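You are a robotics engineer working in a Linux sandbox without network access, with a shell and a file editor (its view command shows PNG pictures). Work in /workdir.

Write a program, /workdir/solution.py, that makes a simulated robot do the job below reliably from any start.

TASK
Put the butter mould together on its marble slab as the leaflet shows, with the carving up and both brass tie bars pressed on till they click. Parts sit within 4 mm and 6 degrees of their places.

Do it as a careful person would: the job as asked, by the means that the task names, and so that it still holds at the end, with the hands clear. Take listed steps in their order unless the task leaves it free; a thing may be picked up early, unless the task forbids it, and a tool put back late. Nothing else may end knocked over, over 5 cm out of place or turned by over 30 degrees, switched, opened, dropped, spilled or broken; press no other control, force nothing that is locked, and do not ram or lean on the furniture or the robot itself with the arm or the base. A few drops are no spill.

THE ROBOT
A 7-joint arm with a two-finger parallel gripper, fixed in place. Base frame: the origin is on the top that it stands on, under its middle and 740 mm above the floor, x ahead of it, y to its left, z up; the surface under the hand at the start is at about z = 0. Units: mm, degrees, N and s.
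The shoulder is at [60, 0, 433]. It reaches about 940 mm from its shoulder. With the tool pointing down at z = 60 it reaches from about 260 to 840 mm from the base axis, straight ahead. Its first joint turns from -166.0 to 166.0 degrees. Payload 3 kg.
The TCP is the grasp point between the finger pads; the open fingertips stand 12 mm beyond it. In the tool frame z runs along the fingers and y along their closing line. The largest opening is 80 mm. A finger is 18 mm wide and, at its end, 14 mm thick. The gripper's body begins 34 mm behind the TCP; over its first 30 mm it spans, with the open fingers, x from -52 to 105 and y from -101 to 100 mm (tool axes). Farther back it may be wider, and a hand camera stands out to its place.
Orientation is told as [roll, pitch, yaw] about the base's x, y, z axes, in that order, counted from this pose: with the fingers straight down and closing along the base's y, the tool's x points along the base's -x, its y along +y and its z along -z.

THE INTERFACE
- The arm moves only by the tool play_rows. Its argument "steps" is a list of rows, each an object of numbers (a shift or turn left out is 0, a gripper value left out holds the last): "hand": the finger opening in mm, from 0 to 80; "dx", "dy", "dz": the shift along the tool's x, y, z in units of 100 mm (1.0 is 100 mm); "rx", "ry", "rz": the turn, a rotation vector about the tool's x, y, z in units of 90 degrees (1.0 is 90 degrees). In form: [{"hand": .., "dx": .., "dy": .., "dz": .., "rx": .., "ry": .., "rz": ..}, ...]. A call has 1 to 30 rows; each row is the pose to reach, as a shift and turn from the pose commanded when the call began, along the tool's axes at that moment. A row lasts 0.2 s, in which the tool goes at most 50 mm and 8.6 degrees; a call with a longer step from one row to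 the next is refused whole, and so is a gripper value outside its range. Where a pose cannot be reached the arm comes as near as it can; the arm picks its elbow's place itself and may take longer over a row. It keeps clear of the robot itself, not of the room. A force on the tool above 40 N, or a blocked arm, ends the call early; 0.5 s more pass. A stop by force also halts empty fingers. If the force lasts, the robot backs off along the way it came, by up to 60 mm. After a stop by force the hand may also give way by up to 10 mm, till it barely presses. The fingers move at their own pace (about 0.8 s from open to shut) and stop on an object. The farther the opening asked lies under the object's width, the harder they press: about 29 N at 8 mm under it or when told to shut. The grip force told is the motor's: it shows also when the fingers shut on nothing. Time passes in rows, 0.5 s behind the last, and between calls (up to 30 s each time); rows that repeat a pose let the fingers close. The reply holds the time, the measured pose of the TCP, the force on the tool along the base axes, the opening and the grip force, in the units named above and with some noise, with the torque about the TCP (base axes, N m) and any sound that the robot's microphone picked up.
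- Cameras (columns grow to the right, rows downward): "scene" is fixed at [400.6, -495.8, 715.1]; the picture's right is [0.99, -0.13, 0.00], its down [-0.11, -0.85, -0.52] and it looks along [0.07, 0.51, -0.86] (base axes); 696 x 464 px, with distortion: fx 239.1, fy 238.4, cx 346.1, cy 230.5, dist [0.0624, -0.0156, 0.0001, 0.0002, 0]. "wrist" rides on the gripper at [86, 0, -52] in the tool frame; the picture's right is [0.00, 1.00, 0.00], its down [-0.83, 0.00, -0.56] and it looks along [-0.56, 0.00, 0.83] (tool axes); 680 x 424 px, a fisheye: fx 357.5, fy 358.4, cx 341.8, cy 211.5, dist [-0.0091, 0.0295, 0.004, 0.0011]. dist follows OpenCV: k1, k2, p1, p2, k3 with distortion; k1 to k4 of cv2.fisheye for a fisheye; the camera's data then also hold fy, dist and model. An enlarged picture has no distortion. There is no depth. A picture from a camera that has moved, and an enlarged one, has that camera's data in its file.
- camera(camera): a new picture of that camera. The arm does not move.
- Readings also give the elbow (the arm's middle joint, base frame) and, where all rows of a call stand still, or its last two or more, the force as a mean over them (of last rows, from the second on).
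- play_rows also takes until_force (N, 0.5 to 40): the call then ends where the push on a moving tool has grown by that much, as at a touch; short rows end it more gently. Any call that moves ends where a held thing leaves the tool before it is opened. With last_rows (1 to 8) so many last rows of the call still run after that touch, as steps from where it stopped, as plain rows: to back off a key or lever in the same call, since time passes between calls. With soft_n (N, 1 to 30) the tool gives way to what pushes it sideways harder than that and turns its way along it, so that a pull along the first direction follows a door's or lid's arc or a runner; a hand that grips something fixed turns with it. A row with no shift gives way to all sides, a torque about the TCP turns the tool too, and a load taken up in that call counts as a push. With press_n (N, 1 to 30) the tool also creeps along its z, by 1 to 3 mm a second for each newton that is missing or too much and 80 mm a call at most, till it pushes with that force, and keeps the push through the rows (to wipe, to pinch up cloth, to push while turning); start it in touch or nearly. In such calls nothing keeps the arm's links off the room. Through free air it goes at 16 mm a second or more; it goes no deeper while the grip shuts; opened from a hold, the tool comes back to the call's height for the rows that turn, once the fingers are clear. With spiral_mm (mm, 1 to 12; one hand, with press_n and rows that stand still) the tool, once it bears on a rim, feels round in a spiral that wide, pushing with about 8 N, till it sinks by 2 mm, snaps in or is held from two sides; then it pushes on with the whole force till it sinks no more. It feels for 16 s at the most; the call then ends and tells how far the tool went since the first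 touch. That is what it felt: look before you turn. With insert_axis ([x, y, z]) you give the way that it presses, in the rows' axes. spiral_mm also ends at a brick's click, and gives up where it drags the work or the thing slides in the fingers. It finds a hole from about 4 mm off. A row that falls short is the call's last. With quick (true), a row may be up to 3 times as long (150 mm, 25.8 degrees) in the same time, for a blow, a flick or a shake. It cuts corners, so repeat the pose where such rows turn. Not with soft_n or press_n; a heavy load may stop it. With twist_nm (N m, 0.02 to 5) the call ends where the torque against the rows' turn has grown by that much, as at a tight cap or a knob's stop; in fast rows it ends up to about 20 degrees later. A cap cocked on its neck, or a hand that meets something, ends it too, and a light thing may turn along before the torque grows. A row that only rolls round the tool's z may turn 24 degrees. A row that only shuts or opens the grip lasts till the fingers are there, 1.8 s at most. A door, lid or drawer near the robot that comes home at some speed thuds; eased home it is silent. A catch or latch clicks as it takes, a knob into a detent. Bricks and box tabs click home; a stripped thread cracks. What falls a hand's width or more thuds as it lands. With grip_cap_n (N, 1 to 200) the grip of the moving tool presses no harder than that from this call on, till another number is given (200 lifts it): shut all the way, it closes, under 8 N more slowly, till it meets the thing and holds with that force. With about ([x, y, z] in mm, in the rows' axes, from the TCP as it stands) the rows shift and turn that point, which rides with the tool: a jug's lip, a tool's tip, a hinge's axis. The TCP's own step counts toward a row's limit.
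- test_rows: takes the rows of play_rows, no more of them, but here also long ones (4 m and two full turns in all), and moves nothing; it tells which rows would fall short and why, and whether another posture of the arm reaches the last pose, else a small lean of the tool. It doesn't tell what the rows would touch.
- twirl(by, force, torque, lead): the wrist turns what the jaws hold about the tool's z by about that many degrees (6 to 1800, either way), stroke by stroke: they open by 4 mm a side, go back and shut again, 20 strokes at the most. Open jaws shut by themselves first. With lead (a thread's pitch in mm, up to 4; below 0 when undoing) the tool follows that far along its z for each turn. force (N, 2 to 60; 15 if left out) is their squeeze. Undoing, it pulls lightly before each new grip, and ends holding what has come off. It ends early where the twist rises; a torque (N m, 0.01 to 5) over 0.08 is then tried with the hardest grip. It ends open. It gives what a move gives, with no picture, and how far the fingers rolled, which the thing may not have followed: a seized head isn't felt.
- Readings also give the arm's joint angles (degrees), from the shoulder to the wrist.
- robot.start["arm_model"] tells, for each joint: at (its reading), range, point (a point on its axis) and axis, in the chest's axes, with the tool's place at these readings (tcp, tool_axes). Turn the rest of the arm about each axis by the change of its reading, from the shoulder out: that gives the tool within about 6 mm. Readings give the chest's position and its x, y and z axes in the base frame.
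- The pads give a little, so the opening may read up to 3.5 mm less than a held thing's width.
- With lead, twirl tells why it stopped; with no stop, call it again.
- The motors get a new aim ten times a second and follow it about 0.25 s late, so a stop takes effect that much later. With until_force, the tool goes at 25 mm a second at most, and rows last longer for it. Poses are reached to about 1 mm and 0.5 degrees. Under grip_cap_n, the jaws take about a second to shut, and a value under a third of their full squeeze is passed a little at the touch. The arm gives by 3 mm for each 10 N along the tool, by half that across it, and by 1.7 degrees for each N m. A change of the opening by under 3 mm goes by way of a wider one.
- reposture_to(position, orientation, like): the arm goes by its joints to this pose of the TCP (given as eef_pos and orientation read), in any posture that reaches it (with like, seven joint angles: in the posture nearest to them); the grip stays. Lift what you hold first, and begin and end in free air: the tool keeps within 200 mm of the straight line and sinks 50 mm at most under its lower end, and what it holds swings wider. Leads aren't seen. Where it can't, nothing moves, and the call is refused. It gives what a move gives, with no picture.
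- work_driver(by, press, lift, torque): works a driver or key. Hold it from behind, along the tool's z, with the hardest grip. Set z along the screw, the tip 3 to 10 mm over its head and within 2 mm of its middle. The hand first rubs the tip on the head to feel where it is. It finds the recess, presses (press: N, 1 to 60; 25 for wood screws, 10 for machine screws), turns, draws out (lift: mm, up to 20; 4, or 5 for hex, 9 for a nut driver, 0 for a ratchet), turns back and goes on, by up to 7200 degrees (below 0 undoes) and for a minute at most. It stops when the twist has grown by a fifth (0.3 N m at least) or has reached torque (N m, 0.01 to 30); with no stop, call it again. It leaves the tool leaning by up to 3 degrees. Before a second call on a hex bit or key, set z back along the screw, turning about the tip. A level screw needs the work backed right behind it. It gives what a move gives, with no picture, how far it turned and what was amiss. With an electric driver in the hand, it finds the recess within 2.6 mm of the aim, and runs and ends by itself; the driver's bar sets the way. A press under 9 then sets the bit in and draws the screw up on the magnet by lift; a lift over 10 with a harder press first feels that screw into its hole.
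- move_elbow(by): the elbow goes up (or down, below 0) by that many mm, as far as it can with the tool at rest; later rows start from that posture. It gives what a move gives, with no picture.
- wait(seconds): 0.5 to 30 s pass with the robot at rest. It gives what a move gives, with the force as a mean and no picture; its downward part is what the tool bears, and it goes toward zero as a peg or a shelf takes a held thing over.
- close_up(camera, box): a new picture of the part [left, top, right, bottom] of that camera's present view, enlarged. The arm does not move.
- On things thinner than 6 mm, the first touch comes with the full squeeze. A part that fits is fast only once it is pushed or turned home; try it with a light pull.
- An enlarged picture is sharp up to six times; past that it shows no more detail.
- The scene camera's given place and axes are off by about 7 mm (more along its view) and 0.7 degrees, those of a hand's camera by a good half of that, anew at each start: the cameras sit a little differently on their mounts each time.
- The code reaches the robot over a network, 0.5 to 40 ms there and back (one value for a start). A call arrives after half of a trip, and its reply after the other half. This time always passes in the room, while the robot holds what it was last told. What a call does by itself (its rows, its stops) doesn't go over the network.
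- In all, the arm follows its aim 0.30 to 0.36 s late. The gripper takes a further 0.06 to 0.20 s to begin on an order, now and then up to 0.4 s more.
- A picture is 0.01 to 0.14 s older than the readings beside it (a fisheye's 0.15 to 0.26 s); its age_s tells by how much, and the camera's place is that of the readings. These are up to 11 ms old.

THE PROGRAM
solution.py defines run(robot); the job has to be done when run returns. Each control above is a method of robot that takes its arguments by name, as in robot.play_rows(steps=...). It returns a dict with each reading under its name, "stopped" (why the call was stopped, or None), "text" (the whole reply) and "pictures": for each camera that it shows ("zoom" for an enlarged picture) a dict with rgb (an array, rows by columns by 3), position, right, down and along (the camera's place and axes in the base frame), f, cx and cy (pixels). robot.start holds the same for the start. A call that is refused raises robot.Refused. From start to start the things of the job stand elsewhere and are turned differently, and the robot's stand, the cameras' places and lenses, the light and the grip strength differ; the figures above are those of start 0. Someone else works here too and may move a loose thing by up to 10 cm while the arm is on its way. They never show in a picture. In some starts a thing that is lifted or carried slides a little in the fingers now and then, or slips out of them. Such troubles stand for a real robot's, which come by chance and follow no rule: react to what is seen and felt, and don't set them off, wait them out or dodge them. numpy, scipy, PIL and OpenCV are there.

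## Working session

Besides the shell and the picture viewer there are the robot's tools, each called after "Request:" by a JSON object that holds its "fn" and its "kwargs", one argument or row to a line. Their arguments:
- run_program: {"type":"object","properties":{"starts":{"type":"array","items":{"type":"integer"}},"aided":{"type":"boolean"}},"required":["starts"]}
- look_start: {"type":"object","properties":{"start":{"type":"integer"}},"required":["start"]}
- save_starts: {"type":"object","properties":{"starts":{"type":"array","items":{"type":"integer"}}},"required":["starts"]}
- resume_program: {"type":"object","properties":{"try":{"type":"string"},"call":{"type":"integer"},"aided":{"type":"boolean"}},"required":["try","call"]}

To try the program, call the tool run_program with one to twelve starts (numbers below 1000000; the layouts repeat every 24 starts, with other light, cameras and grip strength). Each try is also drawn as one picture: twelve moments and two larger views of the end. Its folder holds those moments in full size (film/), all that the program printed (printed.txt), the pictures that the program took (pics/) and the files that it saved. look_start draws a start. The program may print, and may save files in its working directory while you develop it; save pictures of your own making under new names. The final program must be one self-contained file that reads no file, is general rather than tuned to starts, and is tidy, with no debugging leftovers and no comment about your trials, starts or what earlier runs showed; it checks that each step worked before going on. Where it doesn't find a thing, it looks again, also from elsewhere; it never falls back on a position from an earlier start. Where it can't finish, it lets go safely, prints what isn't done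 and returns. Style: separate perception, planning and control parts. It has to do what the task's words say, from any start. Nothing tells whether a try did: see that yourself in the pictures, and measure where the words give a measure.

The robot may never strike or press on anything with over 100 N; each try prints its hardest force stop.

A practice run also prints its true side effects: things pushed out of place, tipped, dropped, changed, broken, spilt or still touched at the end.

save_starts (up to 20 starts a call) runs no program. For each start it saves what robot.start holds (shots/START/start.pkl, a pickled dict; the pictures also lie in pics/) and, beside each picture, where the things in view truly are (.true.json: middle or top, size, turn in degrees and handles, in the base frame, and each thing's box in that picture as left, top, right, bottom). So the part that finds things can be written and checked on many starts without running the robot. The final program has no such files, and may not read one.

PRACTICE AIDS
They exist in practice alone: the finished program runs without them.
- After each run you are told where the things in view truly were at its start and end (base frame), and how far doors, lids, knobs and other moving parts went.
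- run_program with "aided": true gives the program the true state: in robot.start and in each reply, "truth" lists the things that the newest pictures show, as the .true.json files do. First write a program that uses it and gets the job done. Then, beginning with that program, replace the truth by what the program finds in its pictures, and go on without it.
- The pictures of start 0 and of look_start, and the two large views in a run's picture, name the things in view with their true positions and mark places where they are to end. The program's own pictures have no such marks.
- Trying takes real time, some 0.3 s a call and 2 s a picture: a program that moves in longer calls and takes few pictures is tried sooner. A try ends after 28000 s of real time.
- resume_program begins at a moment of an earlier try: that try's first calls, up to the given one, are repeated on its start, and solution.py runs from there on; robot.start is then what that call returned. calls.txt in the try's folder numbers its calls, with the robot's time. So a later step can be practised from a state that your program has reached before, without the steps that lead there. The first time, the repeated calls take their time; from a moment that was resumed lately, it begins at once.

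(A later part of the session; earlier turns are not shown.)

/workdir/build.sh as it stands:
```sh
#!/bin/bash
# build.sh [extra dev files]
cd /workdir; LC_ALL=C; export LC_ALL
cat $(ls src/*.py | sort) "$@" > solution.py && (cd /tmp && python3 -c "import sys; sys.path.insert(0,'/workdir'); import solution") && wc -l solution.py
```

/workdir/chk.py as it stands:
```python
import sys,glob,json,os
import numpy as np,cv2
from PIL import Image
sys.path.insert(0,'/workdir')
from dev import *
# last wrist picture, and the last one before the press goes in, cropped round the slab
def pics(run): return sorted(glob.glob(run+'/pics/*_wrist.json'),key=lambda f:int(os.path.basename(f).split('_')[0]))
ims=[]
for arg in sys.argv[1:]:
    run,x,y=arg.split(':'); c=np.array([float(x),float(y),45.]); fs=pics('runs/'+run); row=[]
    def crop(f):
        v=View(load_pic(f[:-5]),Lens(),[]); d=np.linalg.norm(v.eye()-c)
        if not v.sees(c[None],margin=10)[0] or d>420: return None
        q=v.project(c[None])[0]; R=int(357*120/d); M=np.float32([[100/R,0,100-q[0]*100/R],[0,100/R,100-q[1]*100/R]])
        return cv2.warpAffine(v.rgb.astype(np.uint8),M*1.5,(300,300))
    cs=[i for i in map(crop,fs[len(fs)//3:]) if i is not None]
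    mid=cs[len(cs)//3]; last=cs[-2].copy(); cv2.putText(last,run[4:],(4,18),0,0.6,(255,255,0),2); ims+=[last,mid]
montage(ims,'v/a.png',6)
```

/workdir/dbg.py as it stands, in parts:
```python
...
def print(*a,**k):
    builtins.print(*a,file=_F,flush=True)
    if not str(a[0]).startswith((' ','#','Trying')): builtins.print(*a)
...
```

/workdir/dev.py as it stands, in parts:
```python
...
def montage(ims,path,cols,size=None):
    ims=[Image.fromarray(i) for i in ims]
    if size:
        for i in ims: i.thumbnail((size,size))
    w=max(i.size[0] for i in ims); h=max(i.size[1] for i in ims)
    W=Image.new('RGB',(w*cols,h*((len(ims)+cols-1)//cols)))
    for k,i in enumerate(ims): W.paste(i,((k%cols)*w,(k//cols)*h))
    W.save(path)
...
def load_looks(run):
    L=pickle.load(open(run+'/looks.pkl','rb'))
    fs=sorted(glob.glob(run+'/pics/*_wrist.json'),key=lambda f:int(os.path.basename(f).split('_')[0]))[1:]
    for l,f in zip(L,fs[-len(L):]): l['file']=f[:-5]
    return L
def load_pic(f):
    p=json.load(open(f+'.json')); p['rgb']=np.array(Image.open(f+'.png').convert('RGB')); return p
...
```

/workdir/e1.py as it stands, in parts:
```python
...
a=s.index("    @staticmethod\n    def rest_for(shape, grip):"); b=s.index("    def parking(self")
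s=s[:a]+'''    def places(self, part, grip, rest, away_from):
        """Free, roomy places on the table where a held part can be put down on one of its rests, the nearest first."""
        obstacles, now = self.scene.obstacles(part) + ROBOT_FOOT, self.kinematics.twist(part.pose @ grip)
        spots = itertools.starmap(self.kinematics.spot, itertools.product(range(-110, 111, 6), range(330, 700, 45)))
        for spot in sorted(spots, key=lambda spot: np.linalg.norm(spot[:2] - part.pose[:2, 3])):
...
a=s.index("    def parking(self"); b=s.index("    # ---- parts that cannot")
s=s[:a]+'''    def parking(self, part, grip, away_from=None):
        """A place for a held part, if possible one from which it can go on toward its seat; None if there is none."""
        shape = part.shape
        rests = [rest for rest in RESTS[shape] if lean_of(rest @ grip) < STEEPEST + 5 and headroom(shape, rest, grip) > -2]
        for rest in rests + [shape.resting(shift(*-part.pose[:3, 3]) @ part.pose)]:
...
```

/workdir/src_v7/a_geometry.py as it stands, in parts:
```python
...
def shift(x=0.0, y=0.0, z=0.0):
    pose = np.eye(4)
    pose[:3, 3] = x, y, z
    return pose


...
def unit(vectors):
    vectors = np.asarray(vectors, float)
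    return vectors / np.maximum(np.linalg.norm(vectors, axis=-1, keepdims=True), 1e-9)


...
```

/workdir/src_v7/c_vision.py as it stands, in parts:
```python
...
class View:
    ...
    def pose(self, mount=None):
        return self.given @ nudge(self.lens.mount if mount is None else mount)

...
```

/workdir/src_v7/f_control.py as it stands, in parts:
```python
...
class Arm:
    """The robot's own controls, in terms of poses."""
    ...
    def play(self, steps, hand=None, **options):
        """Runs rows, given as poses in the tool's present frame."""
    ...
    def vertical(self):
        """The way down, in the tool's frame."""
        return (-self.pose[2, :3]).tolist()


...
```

View /workdir/v/a.png

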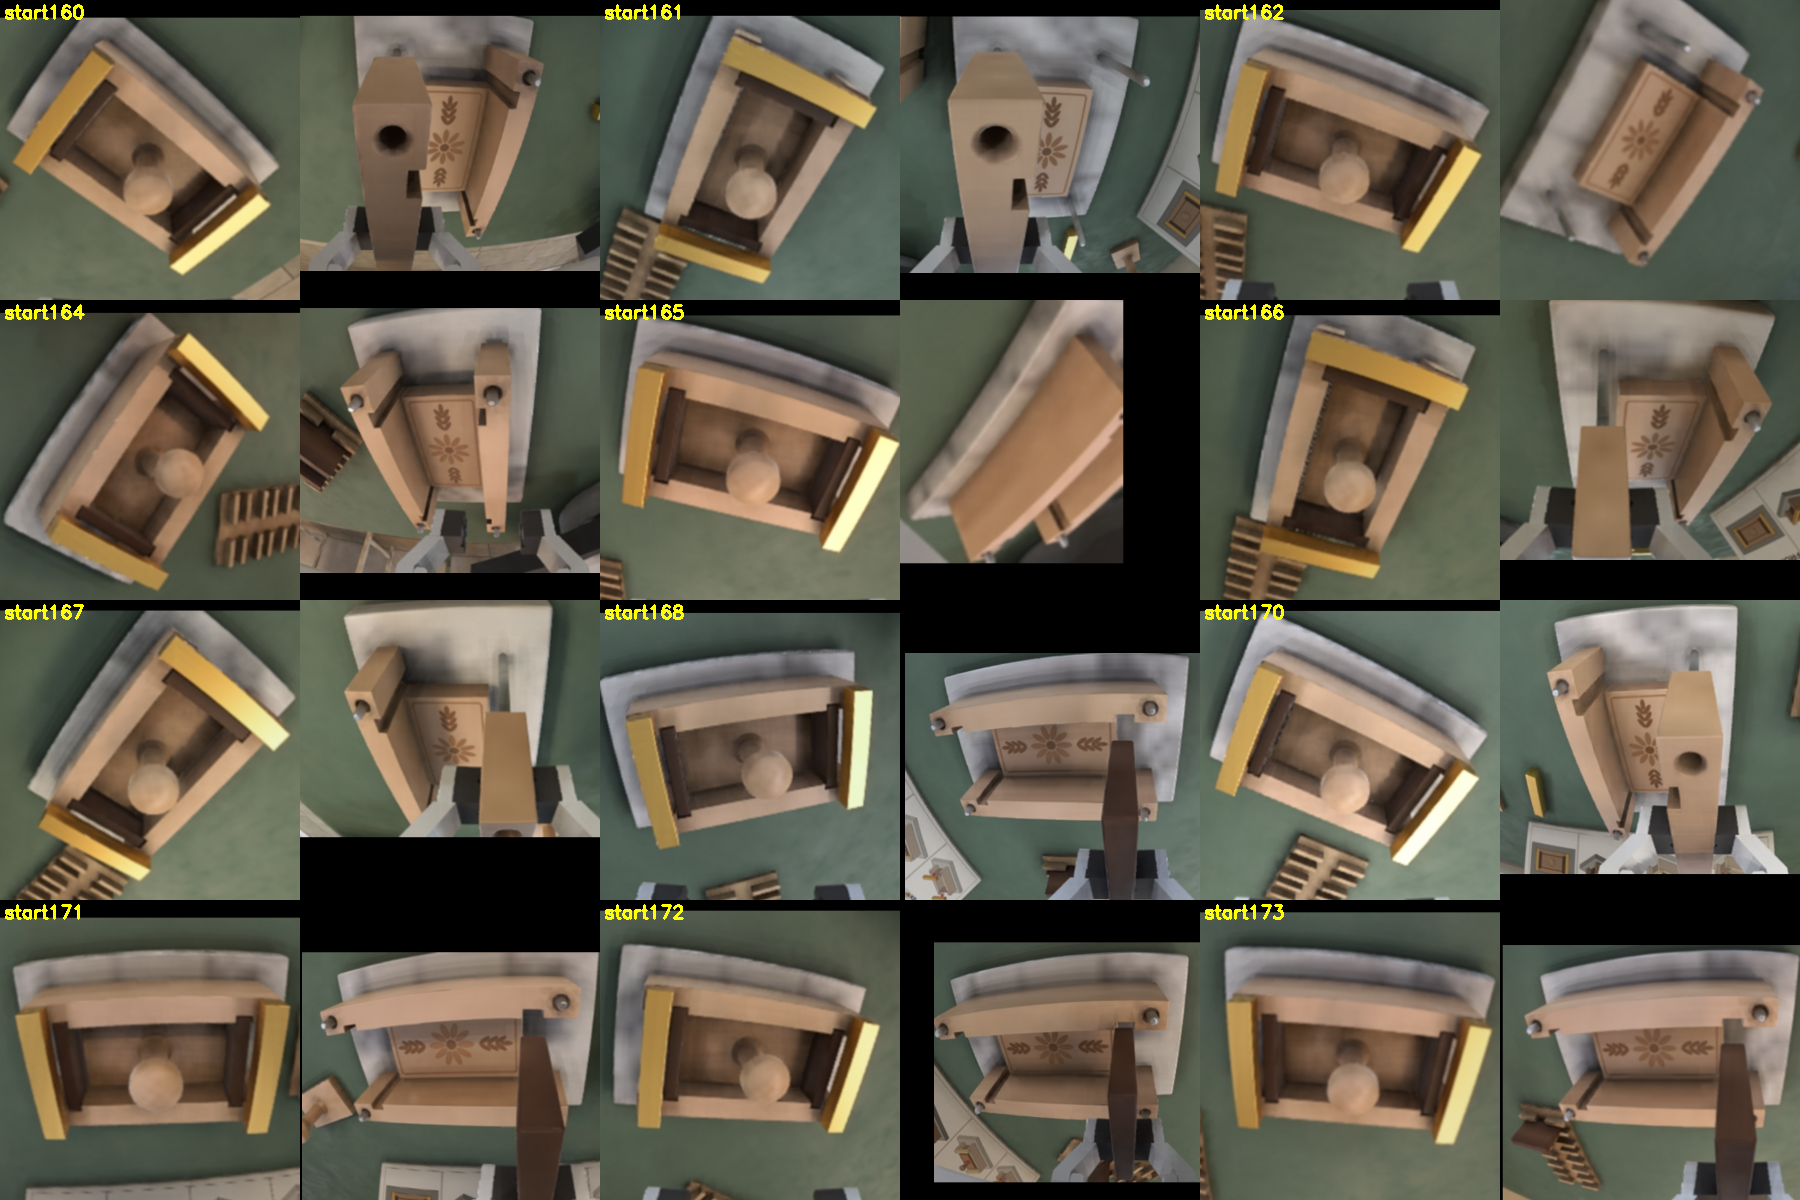

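```bash
cd /workdir; export OMP_NUM_THREADS=1; sed -n '100,114p' runs/040_start169/calls.txt; cat > t30.py <<'E'
from dev import *
def pics(run): return sorted(glob.glob(run+'/pics/*_wrist.json'),key=lambda f:int(os.path.basename(f).split('_')[0]))
ims=[load_pic(f[:-5])['rgb'] for f in pics('runs/041_start165')[20:28:2]]
L=load_looks('runs/040_start169')
ims+=[load_pic(l['file'])['rgb'] for l in L if 94<l['n']<135][:4]
montage(ims,'v/a.png',4,420)
E
python t30.py; sed -n 1,60p dbg.py | cut -c1-170
```

```text
100 197.7 s play_rows
101 198.7 s wait
102 198.8 s camera
103 200.9 s play_rows
104 203.9 s play_rows
105 205.7 s play_rows
106 207.9 s play_rows
107 210.2 s play_rows
108 212.5 s play_rows
109 214.8 s play_rows
110 217.0 s play_rows
111 219.0 s play_rows
112 220.9 s play_rows
113 222.2 s play_rows
114 223.3 s play_rows


# ---- DEV ONLY
import pickle, time, traceback
np.set_printoptions(precision=1,suppress=True,linewidth=200)
import builtins
_F=open('log.txt','w')
def print(*a,**k):
    builtins.print(*a,file=_F,flush=True)
    if not str(a[0]).startswith((' ','#','Trying')): builtins.print(*a)
_LOG=[]; _ST={'n':0,'truth':None,'t':0}
class _R:
    def __init__(s,r): s._r=r; s.start=r.start; s.Refused=r.Refused
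    def __getattr__(s,name):
        f=getattr(s._r,name)
        def g(**k):
            _ST['n']+=1
            if _ST['n']>1150: raise SystemError('too many calls')
            try: d=f(**k)
            except s.Refused as e: print('   #%d REFUSED %s %s'%(_ST['n'],name,str(e)[:120])); raise
            if d.get('truth'): _ST['truth']=d['truth']
            _ST['t']=d.get('t',_ST['t'])
            keys=('t:','eef_pos','orientation','wrist_force','ft_torque','opening','gripper_force','joint angles','elbow','chest','mean force','truth','joints allow','sto
            x=' | '.join(l[:170] for l in d['text'].split('\n') if l and not l.startswith(keys))
            if x and name not in('camera','close_up') and not (x.startswith('stopped in row') and 'as much as was asked' in x and 'heard' not in x):
                x=x.replace("the force on the tool changed by as much as was asked; the commanded pose now lies on the row's line","F")
                print('   #%d %s pos %s op %s: %s'%(_ST['n'],name,d.get('eef_pos'),d.get('opening'),x[:330]))
            return d
        return g
def _fmt(a):
    if isinstance(a,Thing): return a.shape.name
    if isinstance(a,Shape): return a.name
    if isinstance(a,Grasp): return 'G(%s at %s grip %s %s roll %.0f)'%(a.part.shape.name,a.part.pose[:2,3],a.grip[:3,3],rotation_vector(a.grip@TOOL_DOWN),gap(a.grip,a.clo
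    if isinstance(a,Slide): return 'Slide(%s at %s by %s)'%(a.part.shape.name,a.part.pose[:2,3],a.step[:2])
    if isinstance(a,np.ndarray) and a.shape==(4,4): return 'P(%s %.0f)'%(a[:3,3],yaw_of(a))
    if isinstance(a,Fit): return 'Fit(%s %.2f n%d d%.1f)'%(_fmt(a.pose),a.support,a.count,a.doubt)
    if isinstance(a,float): return '%.1f'%a
    if isinstance(a,list): return '[%d]'%len(a)
    return str(a)[:60]
def _trace(cls,name,post=None,pre=True):
    if not hasattr(cls,name): return
    f=getattr(cls,name)
    def g(self,*a,**k):
        if pre: print('#%d t%.0f %s(%s)'%(_ST['n'],_ST['t'],name,', '.join(map(_fmt,a))))
        before=post(self,a,None,None) if post else None
        r=f(self,*a,**k)
        if post: post(self,a,r,before if before is not None else 0)
        return r
    setattr(cls,name,g)
def _d(A,B):
    d=inverse(A)@B; return np.r_[d[:3,3],rotation_vector(d)]
_last=[None]
_rp=refine_pose
def refine_pose(*a,**k):
    r=_rp(*a,**k); _last.append(r); del _last[:-12]; return r
def _sup(pose):
    f=[x for x in _last if x is not None and x.pose is pose]
    return 'sup %.2f n%d d%.1f'%(f[-1].support,f[-1].count,f[-1].doubt) if f else 'nofit '+' '.join('%.2f/%.1f'%(x.support,x.doubt) for x in _last[-2:] if x)
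def _p_part(self,a,r,b):
    if b is None: return a[0].pose.copy()
```

View /workdir/v/a.png

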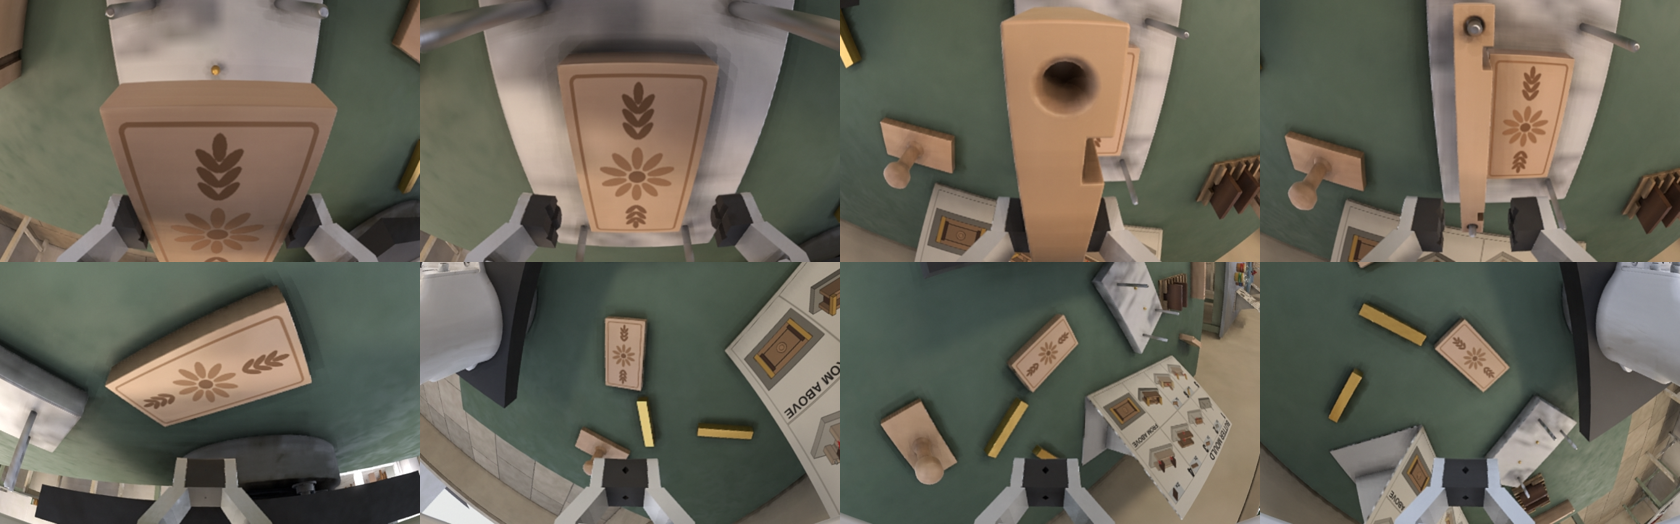

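```bash
cd /workdir; cat > pdrag.py <<'E'

def run(robot):
    np.set_printoptions(precision=1,suppress=True,linewidth=200)
    arm=Arm(robot); rd=arm.read
    def read(r):
        rd(r); print(r['eef_pos'],r['orientation'],r['wrist_force'],r['ft_torque'],np.array(r['joint angles']).round(),str(r.get('stopped'))[:40])
    arm.read=read; read(robot.start)
    step=np.array([82.7,-35.4,0])
    stride = 2.5 * arm.pose[:3, :3].T @ unit(step)
    rows = [shift(*count * stride) for count in (0, 0, 1, 2, 3, 4, 5, 6)]
    for _ in range(6):
        arm.play(rows, press_n=8, insert_axis=arm.vertical())
E
./build.sh pdrag.py
```

```text
2724 solution.py
```

Request:
{"fn": "resume_program", "kwargs": {
  "try": "040_start169",
  "call": 105
}}

```text
start 169: the program ran to its end; ended at 219 s after 6 calls; force stops 0; side effects: bm plate is still touched; picture: runs/042_start169/film.png
truly, at the start (base frame, mm): marble slab middle [249.0, 252.0, 43.0], turned -145.0 degrees; carved plate middle [216.0, 39.0, 8.0], turned -68.0 degrees; grooved side board middle [223.0, 685.0, 26.0], turned 0.0 degrees; dark end board middle [266.0, 463.0, 32.0], turned -87.0 degrees; grooved side board middle [464.0, 646.0, 26.0], turned 64.0 degrees; dark end board middle [268.0, 419.0, 32.0], turned -87.0 degrees; butter press middle [321.0, 38.0, 37.0], turned -100.0 degrees; brass tie bar middle [491.0, -26.0, 8.0], turned -62.0 degrees; brass tie bar middle [368.0, -87.0, 8.0], turned -145.0 degrees; butter mould leaflet middle [537.0, 278.0, 133.0], turned -99.0 degrees; board stand middle [265.0, 491.0, 9.0], turned -87.0 degrees
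truly, at the end (base frame, mm): marble slab middle [249.0, 252.0, 43.0], turned -145.0 degrees; carved plate middle [297.0, 4.0, 8.0], turned -68.0 degrees; grooved side board middle [223.0, 685.0, 26.0], turned 0.0 degrees; dark end board middle [266.0, 463.0, 32.0], turned -87.0 degrees; grooved side board middle [464.0, 646.0, 26.0], turned 64.0 degrees; dark end board middle [268.0, 419.0, 32.0], turned -87.0 degrees; butter press middle [321.0, -203.0, 37.0], turned -180.0 degrees; brass tie bar middle [491.0, -26.0, 8.0], turned -62.0 degrees; brass tie bar middle [368.0, -87.0, 8.0], turned -145.0 degrees; butter mould leaflet middle [537.0, 278.0, 133.0], turned -99.0 degrees
[211.3, 40.2, 30.8] [0.3, -20.0, 171.8] [-0.2, -1.0, 0.1] [-0.01, 0.02, -0.03] [  -6.   41.   20.  169.   36.  -11. -195.] stopped in row 6: the force on the tool 
[223.4, 34.5, 30.5] [0.1, -20.3, 171.9] [-3.2, 1.5, 7.7] [0.08, 0.0, -0.01] [  -5.   39.   17.  168.   36.   -8. -196.] None
[236.5, 28.8, 30.7] [0.1, -20.4, 171.9] [-2.8, 0.6, 7.8] [0.09, 0.01, 0.02] [  -3.   38.   14.  167.   35.   -5. -196.] None
[250.8, 23.1, 30.4] [0.1, -20.3, 171.9] [-3.4, 2.4, 8.9] [0.05, 0.0, 0.04] [  -1.   36.   12.  165.   34.   -2. -196.] None
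[264.7, 17.0, 30.7] [0.1, -20.3, 171.9] [-3.5, 2.2, 7.5] [0.03, -0.02, 0.03] [   0.   36.    9.  163.   33.    1. -196.] None
[279.0, 11.4, 30.6] [0.1, -20.2, 171.8] [-4.0, 1.3, 7.4] [0.04, -0.01, 0.03] [   2.   35.    6.  162.   32.    3. -196.] None
[292.4, 5.4, 30.6] [0.1, -20.3, 171.8] [-4.0, 1.1, 9.7] [0.08, 0.03, -0.01] [   3.   35.    4.  160.   30.    6. -196.] None
```

```bash
cd /workdir; ./build.sh; cmp solution.py final_v7.py && echo same
```

```text
2712 solution.py
same
```

Request:
{"fn": "run_program", "kwargs": {
  "starts": [174,175,177,179,180,181,182,183,200,202,211,241]
}}

```text
start 174: the program ran to its end; ended at 909 s after 610 calls; force stops 0; side effects: none; picture: runs/043_start174/film.png
truly, at the start (base frame, mm): marble slab middle [347.0, -46.0, 43.0], turned -51.0 degrees; carved plate middle [371.0, -286.0, 8.0], turned -179.0 degrees; grooved side board middle [834.0, -289.0, 26.0], turned 145.0 degrees; dark end board middle [587.0, -270.0, 32.0], turned 158.0 degrees; grooved side board middle [790.0, -123.0, 26.0], turned -17.0 degrees; dark end board middle [547.0, -254.0, 32.0], turned 158.0 degrees; butter press middle [181.0, -265.0, 37.0], turned 148.0 degrees; brass tie bar middle [32.0, -175.0, 8.0], turned 164.0 degrees; brass tie bar middle [58.0, -345.0, 8.0], turned -133.0 degrees; board stand middle [613.0, -281.0, 9.0], turned 158.0 degrees
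truly, at the end (base frame, mm): marble slab middle [347.0, -46.0, 43.0], turned -51.0 degrees; carved plate middle [347.0, -45.0, 32.0], turned 129.0 degrees; grooved side board middle [316.0, -71.0, 50.0], turned -51.0 degrees; dark end board middle [384.0, -93.0, 50.0], turned 130.0 degrees; grooved side board middle [377.0, -21.0, 50.0], turned 129.0 degrees; dark end board middle [309.0, 0.0, 50.0], turned 129.0 degrees; butter press middle [347.0, -47.0, 77.0], turned -51.0 degrees; brass tie bar middle [300.0, 12.0, 84.0], turned -51.0 degrees; brass tie bar middle [394.0, -104.0, 84.0], turned -51.0 degrees; board stand middle [613.0, -281.0, 9.0], turned 158.0 degrees
Trying again: the hand was held up on its way
Trying again: the hand was held up on its way
Trying again: the hand was held up on its way
Trying again: the hand was held up on its way
Trying again: the hand was held up on its way
The butter mould is put together.

start 175: the program ran to its end; ended at 889 s after 522 calls; force stops 0; side effects: none; picture: runs/043_start175/film.png
truly, at the start (base frame, mm): marble slab middle [410.0, 144.0, 43.0], turned -36.0 degrees; carved plate middle [252.0, 30.0, 8.0], turned -116.0 degrees; grooved side board middle [839.0, 259.0, 26.0], turned 153.0 degrees; dark end board middle [581.0, 269.0, 32.0], turned -140.0 degrees; grooved side board middle [617.0, 300.0, 32.0], turned 130.0 degrees; dark end board middle [547.0, 241.0, 32.0], turned -140.0 degrees; butter press middle [372.0, -103.0, 37.0], turned -121.0 degrees; brass tie bar middle [277.0, -237.0, 8.0], turned -111.0 degrees; brass tie bar middle [97.0, -314.0, 8.0], turned -123.0 degrees; butter mould leaflet middle [652.0, -131.0, 133.0], turned -130.0 degrees
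truly, at the end (base frame, mm): marble slab middle [410.0, 144.0, 43.0], turned -36.0 degrees; carved plate middle [410.0, 144.0, 32.0], turned -36.0 degrees; grooved side board middle [432.0, 175.0, 50.0], turned 144.0 degrees; dark end board middle [360.0, 179.0, 50.0], turned 144.0 degrees; grooved side board middle [387.0, 112.0, 50.0], turned -36.0 degrees; dark end board middle [457.0, 108.0, 50.0], turned 144.0 degrees; butter press middle [410.0, 143.0, 77.0], turned -36.0 degrees; brass tie bar middle [470.0, 100.0, 84.0], turned -36.0 degrees; brass tie bar middle [349.0, 188.0, 84.0], turned -36.0 degrees; board stand middle [602.0, 287.0, 9.0], turned -140.0 degrees; butter mould leaflet middle [652.0, -131.0, 133.0], turned -130.0 degrees
Trying again: the carved plate slipped out of the fingers
Trying again: the carved plate slipped out of the fingers
Trying again: the tie bar slipped out of the fingers
The butter mould is put together.

start 177: the program ran to its end; ended at 583 s after 371 calls; force stops 0; side effects: none; picture: runs/043_start177/film.png
truly, at the start (base frame, mm): marble slab middle [407.0, 115.0, 43.0], turned -136.0 degrees; carved plate middle [334.0, -92.0, 8.0], turned -175.0 degrees; grooved side board middle [775.0, 316.0, 26.0], turned -56.0 degrees; dark end board middle [649.0, 184.0, 32.0], turned -114.0 degrees; grooved side board middle [551.0, 287.0, 26.0], turned -153.0 degrees; dark end board middle [630.0, 144.0, 32.0], turned -114.0 degrees; butter press middle [313.0, -278.0, 37.0], turned -154.0 degrees; brass tie bar middle [231.0, -188.0, 8.0], turned 143.0 degrees; brass tie bar middle [89.0, -252.0, 8.0], turned 39.0 degrees; board stand middle [660.0, 209.0, 9.0], turned -114.0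 degrees; butter mould leaflet middle [614.0, -113.0, 133.0], turned -136.0 degrees
truly, at the end (base frame, mm): marble slab middle [407.0, 115.0, 43.0], turned -136.0 degrees; carved plate middle [407.0, 115.0, 32.0], turned -136.0 degrees; grooved side board middle [435.0, 86.0, 50.0], turned 44.0 degrees; dark end board middle [451.0, 156.0, 50.0], turned 44.0 degrees; grooved side board middle [380.0, 143.0, 50.0], turned -136.0 degrees; dark end board middle [365.0, 73.0, 50.0], turned 44.0 degrees; butter press middle [407.0, 115.0, 77.0], turned -136.0 degrees; brass tie bar middle [461.0, 167.0, 84.0], turned -136.0 degrees; brass tie bar middle [353.0, 63.0, 84.0], turned -136.0 degrees; butter mould leaflet middle [614.0, -113.0, 133.0], turned -136.0 degrees; board stand middle [660.0, 208.0, 9.0], turned -114.0 degrees
The butter mould is put together.

start 179: the program ran to its end; ended at 1024 s after 627 calls; force stops 0; side effects: none; picture: runs/043_start179/film.png
truly, at the start (base frame, mm): marble slab middle [490.0, 190.0, 43.0], turned -126.0 degrees; carved plate middle [200.0, 9.0, 8.0], turned 135.0 degrees; grooved side board middle [806.0, 423.0, 32.0], turned 137.0 degrees; dark end board middle [737.0, 351.0, 32.0], turned -133.0 degrees; grooved side board middle [519.0, 492.0, 26.0], turned 59.0 degrees; dark end board middle [707.0, 319.0, 32.0], turned -133.0 degrees; butter press middle [358.0, 16.0, 37.0], turned -144.0 degrees; brass tie bar middle [338.0, -141.0, 8.0], turned 6.0 degrees; brass tie bar middle [284.0, 125.0, 8.0], turned -65.0 degrees
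truly, at the end (base frame, mm): marble slab middle [490.0, 190.0, 43.0], turned -126.0 degrees; grooved side board middle [459.0, 212.0, 50.0], turned -126.0 degrees; dark end board middle [526.0, 237.0, 50.0], turned -125.0 degrees; grooved side board middle [523.0, 167.0, 50.0], turned 54.0 degrees; dark end board middle [456.0, 140.0, 50.0], turned 54.0 degrees; butter press middle [491.0, 190.0, 77.0], turned -126.0 degrees; brass tie bar middle [535.0, 251.0, 84.0], turned 54.0 degrees; brass tie bar middle [446.0, 129.0, 84.0], turned 53.0 degrees; butter mould leaflet middle [725.0, 27.0, 133.0], turned -149.0 degrees; board stand middle [774.0, 392.0, 9.0], turned -132.0 degrees
Trying again: the end board is no longer at its place
Trying again: the end board slipped out of the fingers
Trying again: the end board slipped out of the fingers
The butter mould is put together.

start 180: the program ran to its end; ended at 609 s after 398 calls; force stops 0; side effects: none; picture: runs/043_start180/film.png
truly, at the start (base frame, mm): marble slab middle [349.0, 98.0, 43.0], turned 152.0 degrees; carved plate middle [247.0, -73.0, 8.0], turned -116.0 degrees; grooved side board middle [815.0, 296.0, 26.0], turned 126.0 degrees; dark end board middle [596.0, 188.0, 32.0], turned -127.0 degrees; grooved side board middle [625.0, 226.0, 32.0], turned 143.0 degrees; dark end board middle [570.0, 152.0, 32.0], turned -127.0 degrees; butter press middle [335.0, -149.0, 37.0], turned -134.0 degrees; brass tie bar middle [308.0, -265.0, 8.0], turned 47.0 degrees; brass tie bar middle [179.0, -201.0, 8.0], turned -131.0 degrees; butter mould leaflet middle [687.0, -105.0, 133.0], turned -124.0 degrees; board stand middle [613.0, 210.0, 9.0], turned -127.0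 degrees
truly, at the end (base frame, mm): marble slab middle [348.0, 98.0, 43.0], turned 151.0 degrees; carved plate middle [348.0, 98.0, 32.0], turned 152.0 degrees; grooved side board middle [367.0, 132.0, 50.0], turned 152.0 degrees; dark end board middle [295.0, 126.0, 50.0], turned 151.0 degrees; grooved side board middle [329.0, 64.0, 50.0], turned -29.0 degrees; dark end board middle [401.0, 68.0, 50.0], turned 151.0 degrees; butter press middle [349.0, 97.0, 77.0], turned -28.0 degrees; brass tie bar middle [282.0, 134.0, 84.0], turned 151.0 degrees; brass tie bar middle [414.0, 62.0, 84.0], turned 151.0 degrees; board stand middle [616.0, 213.0, 9.0], turned -127.0 degrees; butter mould leaflet middle [687.0, -105.0, 133.0], turned -124.0 degrees
The butter mould is put together.

start 181: the program ran to its end; ended at 1104 s after 683 calls; force stops 1, the hardest at 44 N; side effects: none; picture: runs/043_start181/film.png
truly, at the start (base frame, mm): marble slab middle [493.0, 222.0, 43.0], turned 131.0 degrees; carved plate middle [358.0, 100.0, 8.0], turned -115.0 degrees; grooved side board middle [736.0, 402.0, 32.0], turned 131.0 degrees; dark end board middle [660.0, 337.0, 32.0], turned -139.0 degrees; grooved side board middle [696.0, 368.0, 32.0], turned 131.0 degrees; dark end board middle [627.0, 308.0, 32.0], turned -139.0 degrees; butter press middle [420.0, -38.0, 37.0], turned 47.0 degrees; brass tie bar middle [251.0, -137.0, 8.0], turned -34.0 degrees; brass tie bar middle [352.0, -144.0, 8.0], turned -22.0 degrees
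truly, at the end (base frame, mm): marble slab middle [493.0, 222.0, 43.0], turned 131.0 degrees; carved plate middle [492.0, 222.0, 32.0], turned -49.0 degrees; grooved side board middle [522.0, 248.0, 50.0], turned 131.0 degrees; dark end board middle [453.0, 267.0, 50.0], turned 132.0 degrees; grooved side board middle [464.0, 196.0, 50.0], turned -49.0 degrees; dark end board middle [532.0, 177.0, 50.0], turned 131.0 degrees; butter press middle [495.0, 222.0, 77.0], turned 131.0 degrees; brass tie bar middle [542.0, 165.0, 84.0], turned -49.0 degrees; brass tie bar middle [444.0, 279.0, 84.0], turned -49.0 degrees; board stand middle [675.0, 350.0, 9.0], turned -138.0 degrees; butter mould leaflet middle [668.0, -30.0, 133.0], turned -128.0 degrees
Trying again: the slab was not where it seemed to be
Trying again: the carved plate does not sit in its place
Trying again: the carved plate does not sit in its place
Trying again: the fingers missed the tie bar
The butter mould is put together.

start 182: the program ran to its end; ended at 705 s after 427 calls; force stops 0; side effects: none; picture: runs/043_start182/film.png
truly, at the start (base frame, mm): marble slab middle [416.0, -126.0, 43.0], turned -76.0 degrees; carved plate middle [196.0, -47.0, 8.0], turned 179.0 degrees; grooved side board middle [755.0, -196.0, 32.0], turned 97.0 degrees; dark end board middle [656.0, -209.0, 32.0], turned -173.0 degrees; grooved side board middle [851.0, -155.0, 26.0], turned 93.0 degrees; dark end board middle [612.0, -215.0, 32.0], turned -173.0 degrees; butter press middle [146.0, -241.0, 37.0], turned -139.0 degrees; brass tie bar middle [275.0, -285.0, 8.0], turned 80.0 degrees; brass tie bar middle [31.0, -247.0, 8.0], turned -7.0 degrees
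truly, at the end (base frame, mm): marble slab middle [415.0, -126.0, 43.0], turned -77.0 degrees; carved plate middle [415.0, -126.0, 32.0], turned -77.0 degrees; grooved side board middle [376.0, -135.0, 50.0], turned -77.0 degrees; dark end board middle [400.0, -68.0, 50.0], turned 103.0 degrees; grooved side board middle [453.0, -117.0, 50.0], turned 103.0 degrees; dark end board middle [428.0, -185.0, 50.0], turned 103.0 degrees; butter press middle [414.0, -127.0, 77.0], turned -76.0 degrees; brass tie bar middle [432.0, -199.0, 84.0], turned 103.0 degrees; brass tie bar middle [397.0, -53.0, 84.0], turned 103.0 degrees; butter mould leaflet middle [387.0, -443.0, 133.0], turned 175.0 degrees; board stand middle [683.0, -205.0, 9.0], turned -173.0 degrees
The butter mould is put together.

start 183: the program ran to its end; ended at 591 s after 381 calls; force stops 0; side effects: none; picture: runs/043_start183/film.png
truly, at the start (base frame, mm): marble slab middle [576.0, 201.0, 43.0], turned -134.0 degrees; carved plate middle [363.0, 175.0, 8.0], turned -129.0 degrees; grooved side board middle [471.0, 387.0, 26.0], turned 1.0 degrees; dark end board middle [803.0, 294.0, 32.0], turned -132.0 degrees; grooved side board middle [684.0, 462.0, 26.0], turned 89.0 degrees; dark end board middle [774.0, 261.0, 32.0], turned -132.0 degrees; butter press middle [528.0, -118.0, 37.0], turned 130.0 degrees; brass tie bar middle [431.0, 20.0, 8.0], turned 131.0 degrees; brass tie bar middle [282.0, -45.0, 8.0], turned -100.0 degrees
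truly, at the end (base frame, mm): marble slab middle [576.0, 201.0, 43.0], turned -134.0 degrees; carved plate middle [576.0, 201.0, 32.0], turned -134.0 degrees; grooved side board middle [605.0, 174.0, 50.0], turned 46.0 degrees; dark end board middle [618.0, 243.0, 50.0], turned -134.0 degrees; grooved side board middle [548.0, 228.0, 50.0], turned -134.0 degrees; dark end board middle [535.0, 158.0, 50.0], turned -134.0 degrees; butter press middle [577.0, 201.0, 77.0], turned -134.0 degrees; brass tie bar middle [524.0, 148.0, 84.0], turned -134.0 degrees; brass tie bar middle [629.0, 255.0, 84.0], turned 46.0 degrees; butter mould leaflet middle [804.0, 10.0, 133.0], turned -140.0 degrees; board stand middle [822.0, 314.0, 9.0], turned -132.0 degrees
The butter mould is put together.

start 200: the program ran to its end; ended at 666 s after 406 calls; force stops 0; side effects: none; picture: runs/043_start200/film.png
truly, at the start (base frame, mm): marble slab middle [230.0, 491.0, 43.0], turned -89.0 degrees; carved plate middle [379.0, 367.0, 8.0], turned -95.0 degrees; grooved side board middle [237.0, 805.0, 32.0], turned -167.0 degrees; dark end board middle [260.0, 708.0, 32.0], turned -77.0 degrees; grooved side board middle [374.0, 596.0, 26.0], turned -105.0 degrees; dark end board middle [270.0, 665.0, 32.0], turned -77.0 degrees; butter press middle [349.0, 70.0, 37.0], turned -122.0 degrees; brass tie bar middle [461.0, 166.0, 8.0], turned 98.0 degrees; brass tie bar middle [204.0, 264.0, 8.0], turned 104.0 degrees; butter mould leaflet middle [557.0, 431.0, 133.0], turned -97.0 degrees
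truly, at the end (base frame, mm): marble slab middle [230.0, 491.0, 43.0], turned -89.0 degrees; carved plate middle [230.0, 491.0, 32.0], turned -89.0 degrees; grooved side board middle [270.0, 492.0, 50.0], turned 91.0 degrees; dark end board middle [233.0, 431.0, 50.0], turned -89.0 degrees; grooved side board middle [192.0, 490.0, 50.0], turned -89.0 degrees; dark end board middle [230.0, 552.0, 50.0], turned 91.0 degrees; butter press middle [231.0, 490.0, 77.0], turned -88.0 degrees; brass tie bar middle [229.0, 566.0, 84.0], turned -88.0 degrees; brass tie bar middle [232.0, 416.0, 84.0], turned 91.0 degrees; board stand middle [253.0, 737.0, 9.0], turned -76.0 degrees; butter mould leaflet middle [557.0, 431.0, 133.0], turned -97.0 degrees
The butter mould is put together.

start 202: the program ran to its end; ended at 853 s after 481 calls; force stops 0; side effects: none; picture: runs/043_start202/film.png
truly, at the start (base frame, mm): marble slab middle [224.0, 322.0, 43.0], turned -170.0 degrees; carved plate middle [195.0, 87.0, 8.0], turned -72.0 degrees; grooved side board middle [373.0, 370.0, 26.0], turned -90.0 degrees; dark end board middle [263.0, 502.0, 32.0], turned -85.0 degrees; grooved side board middle [221.0, 702.0, 26.0], turned 157.0 degrees; dark end board middle [267.0, 458.0, 32.0], turned -85.0 degrees; butter press middle [362.0, 158.0, 37.0], turned -86.0 degrees; brass tie bar middle [324.0, 15.0, 8.0], turned 75.0 degrees; brass tie bar middle [269.0, -120.0, 8.0], turned -46.0 degrees; board stand middle [260.0, 530.0, 9.0], turned -85.0 degrees
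truly, at the end (base frame, mm): marble slab middle [224.0, 321.0, 43.0], turned -170.0 degrees; carved plate middle [224.0, 322.0, 32.0], turned 11.0 degrees; grooved side board middle [216.0, 359.0, 50.0], turned -170.0 degrees; dark end board middle [164.0, 309.0, 50.0], turned -169.0 degrees; grooved side board middle [231.0, 282.0, 50.0], turned 10.0 degrees; dark end board middle [283.0, 331.0, 50.0], turned -169.0 degrees; butter press middle [226.0, 322.0, 77.0], turned 11.0 degrees; brass tie bar middle [150.0, 308.0, 84.0], turned -169.0 degrees; brass tie bar middle [298.0, 335.0, 84.0], turned 11.0 degrees; board stand middle [260.0, 530.0, 9.0], turned -85.0 degrees; butter mould leaflet middle [555.0, 192.0, 133.0], turned -88.0 degrees
Trying again: the tie bar slipped out of the fingers
Trying again: the fingers missed the tie bar
The butter mould is put together.

start 211: the program ran to its end; ended at 1012 s after 564 calls; force stops 0; side effects: none; picture: runs/043_start211/film.png
truly, at the start (base frame, mm): marble slab middle [419.0, 53.0, 43.0], turned -128.0 degrees; carved plate middle [205.0, -8.0, 8.0], turned -124.0 degrees; grooved side board middle [287.0, 186.0, 26.0], turned -121.0 degrees; dark end board middle [563.0, 308.0, 32.0], turned -159.0 degrees; grooved side board middle [608.0, 326.0, 32.0], turned 111.0 degrees; dark end board middle [522.0, 292.0, 32.0], turned -159.0 degrees; butter press middle [318.0, -144.0, 37.0], turned -109.0 degrees; brass tie bar middle [154.0, -364.0, 8.0], turned 70.0 degrees; brass tie bar middle [48.0, -205.0, 8.0], turned -51.0 degrees; butter mould leaflet middle [593.0, -193.0, 133.0], turned -131.0 degrees
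truly, at the end (base frame, mm): marble slab middle [419.0, 53.0, 43.0], turned -128.0 degrees; grooved side board middle [388.0, 77.0, 50.0], turned -128.0 degrees; dark end board middle [455.0, 100.0, 50.0], turned 52.0 degrees; grooved side board middle [450.0, 28.0, 50.0], turned 52.0 degrees; dark end board middle [381.0, 6.0, 50.0], turned 52.0 degrees; butter press middle [419.0, 52.0, 77.0], turned 52.0 degrees; brass tie bar middle [373.0, -6.0, 84.0], turned 53.0 degrees; brass tie bar middle [465.0, 112.0, 84.0], turned -128.0 degrees; butter mould leaflet middle [593.0, -193.0, 133.0], turned -131.0 degrees; board stand middle [594.0, 321.0, 9.0], turned -157.0 degrees
Trying again: the butter press slipped out of the fingers
Trying again: the hand was held up on its way
Trying again: the end board did not go in
Trying again: the end board did not go in
The butter mould is put together.

start 241: the program ran to its end; ended at 894 s after 510 calls; force stops 1, the hardest at 40 N; side effects: none; picture: runs/043_start241/film.png
truly, at the start (base frame, mm): marble slab middle [249.0, 252.0, 43.0], turned -145.0 degrees; carved plate middle [216.0, 39.0, 8.0], turned -68.0 degrees; grooved side board middle [223.0, 685.0, 26.0], turned 0.0 degrees; dark end board middle [266.0, 463.0, 32.0], turned -87.0 degrees; grooved side board middle [464.0, 646.0, 26.0], turned 64.0 degrees; dark end board middle [268.0, 419.0, 32.0], turned -87.0 degrees; butter press middle [321.0, 38.0, 37.0], turned -100.0 degrees; brass tie bar middle [491.0, -26.0, 8.0], turned -62.0 degrees; brass tie bar middle [368.0, -87.0, 8.0], turned -145.0 degrees; board stand middle [265.0, 491.0, 9.0], turned -87.0 degrees
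truly, at the end (base frame, mm): marble slab middle [249.0, 252.0, 43.0], turned -145.0 degrees; carved plate middle [249.0, 252.0, 32.0], turned 35.0 degrees; grooved side board middle [227.0, 285.0, 50.0], turned -145.0 degrees; dark end board middle [298.0, 287.0, 50.0], turned -145.0 degrees; grooved side board middle [272.0, 220.0, 50.0], turned 35.0 degrees; dark end board middle [201.0, 217.0, 50.0], turned -145.0 degrees; butter press middle [249.0, 251.0, 77.0], turned -145.0 degrees; brass tie bar middle [188.0, 209.0, 84.0], turned -145.0 degrees; brass tie bar middle [311.0, 295.0, 84.0], turned 35.0 degrees; butter mould leaflet middle [537.0, 278.0, 133.0], turned -99.0 degrees; board stand middle [265.0, 491.0, 9.0], turned -87.0 degrees
Trying again: the tie bar slipped out of the fingers
The butter mould is put together.
```

```bash
cd /workdir && cmp solution.py final_v7.py && echo same && wc -l solution.py && python chk.py 043_start174:347:-46 043_start175:410:144 043_start177:407:115 043_start179:490:190 043_start180:348:98 043_start181:493:222 043_start182:415:-126 043_start183:576:201 043_start200:230:491 043_start202:224:321 043_start211:419:53 043_start241:249:252; ls runs | tail -30
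```

```text
same
2712 solution.py
040_start176
040_start178
040_start187
040_start193
040_start217
041_start160
041_start161
041_start162
041_start164
041_start165
041_start166
041_start167
041_start168
041_start170
041_start171
041_start172
041_start173
042_start169
043_start174
043_start175
043_start177
043_start179
043_start180
043_start181
043_start182
043_start183
043_start200
043_start202
043_start211
043_start241
```

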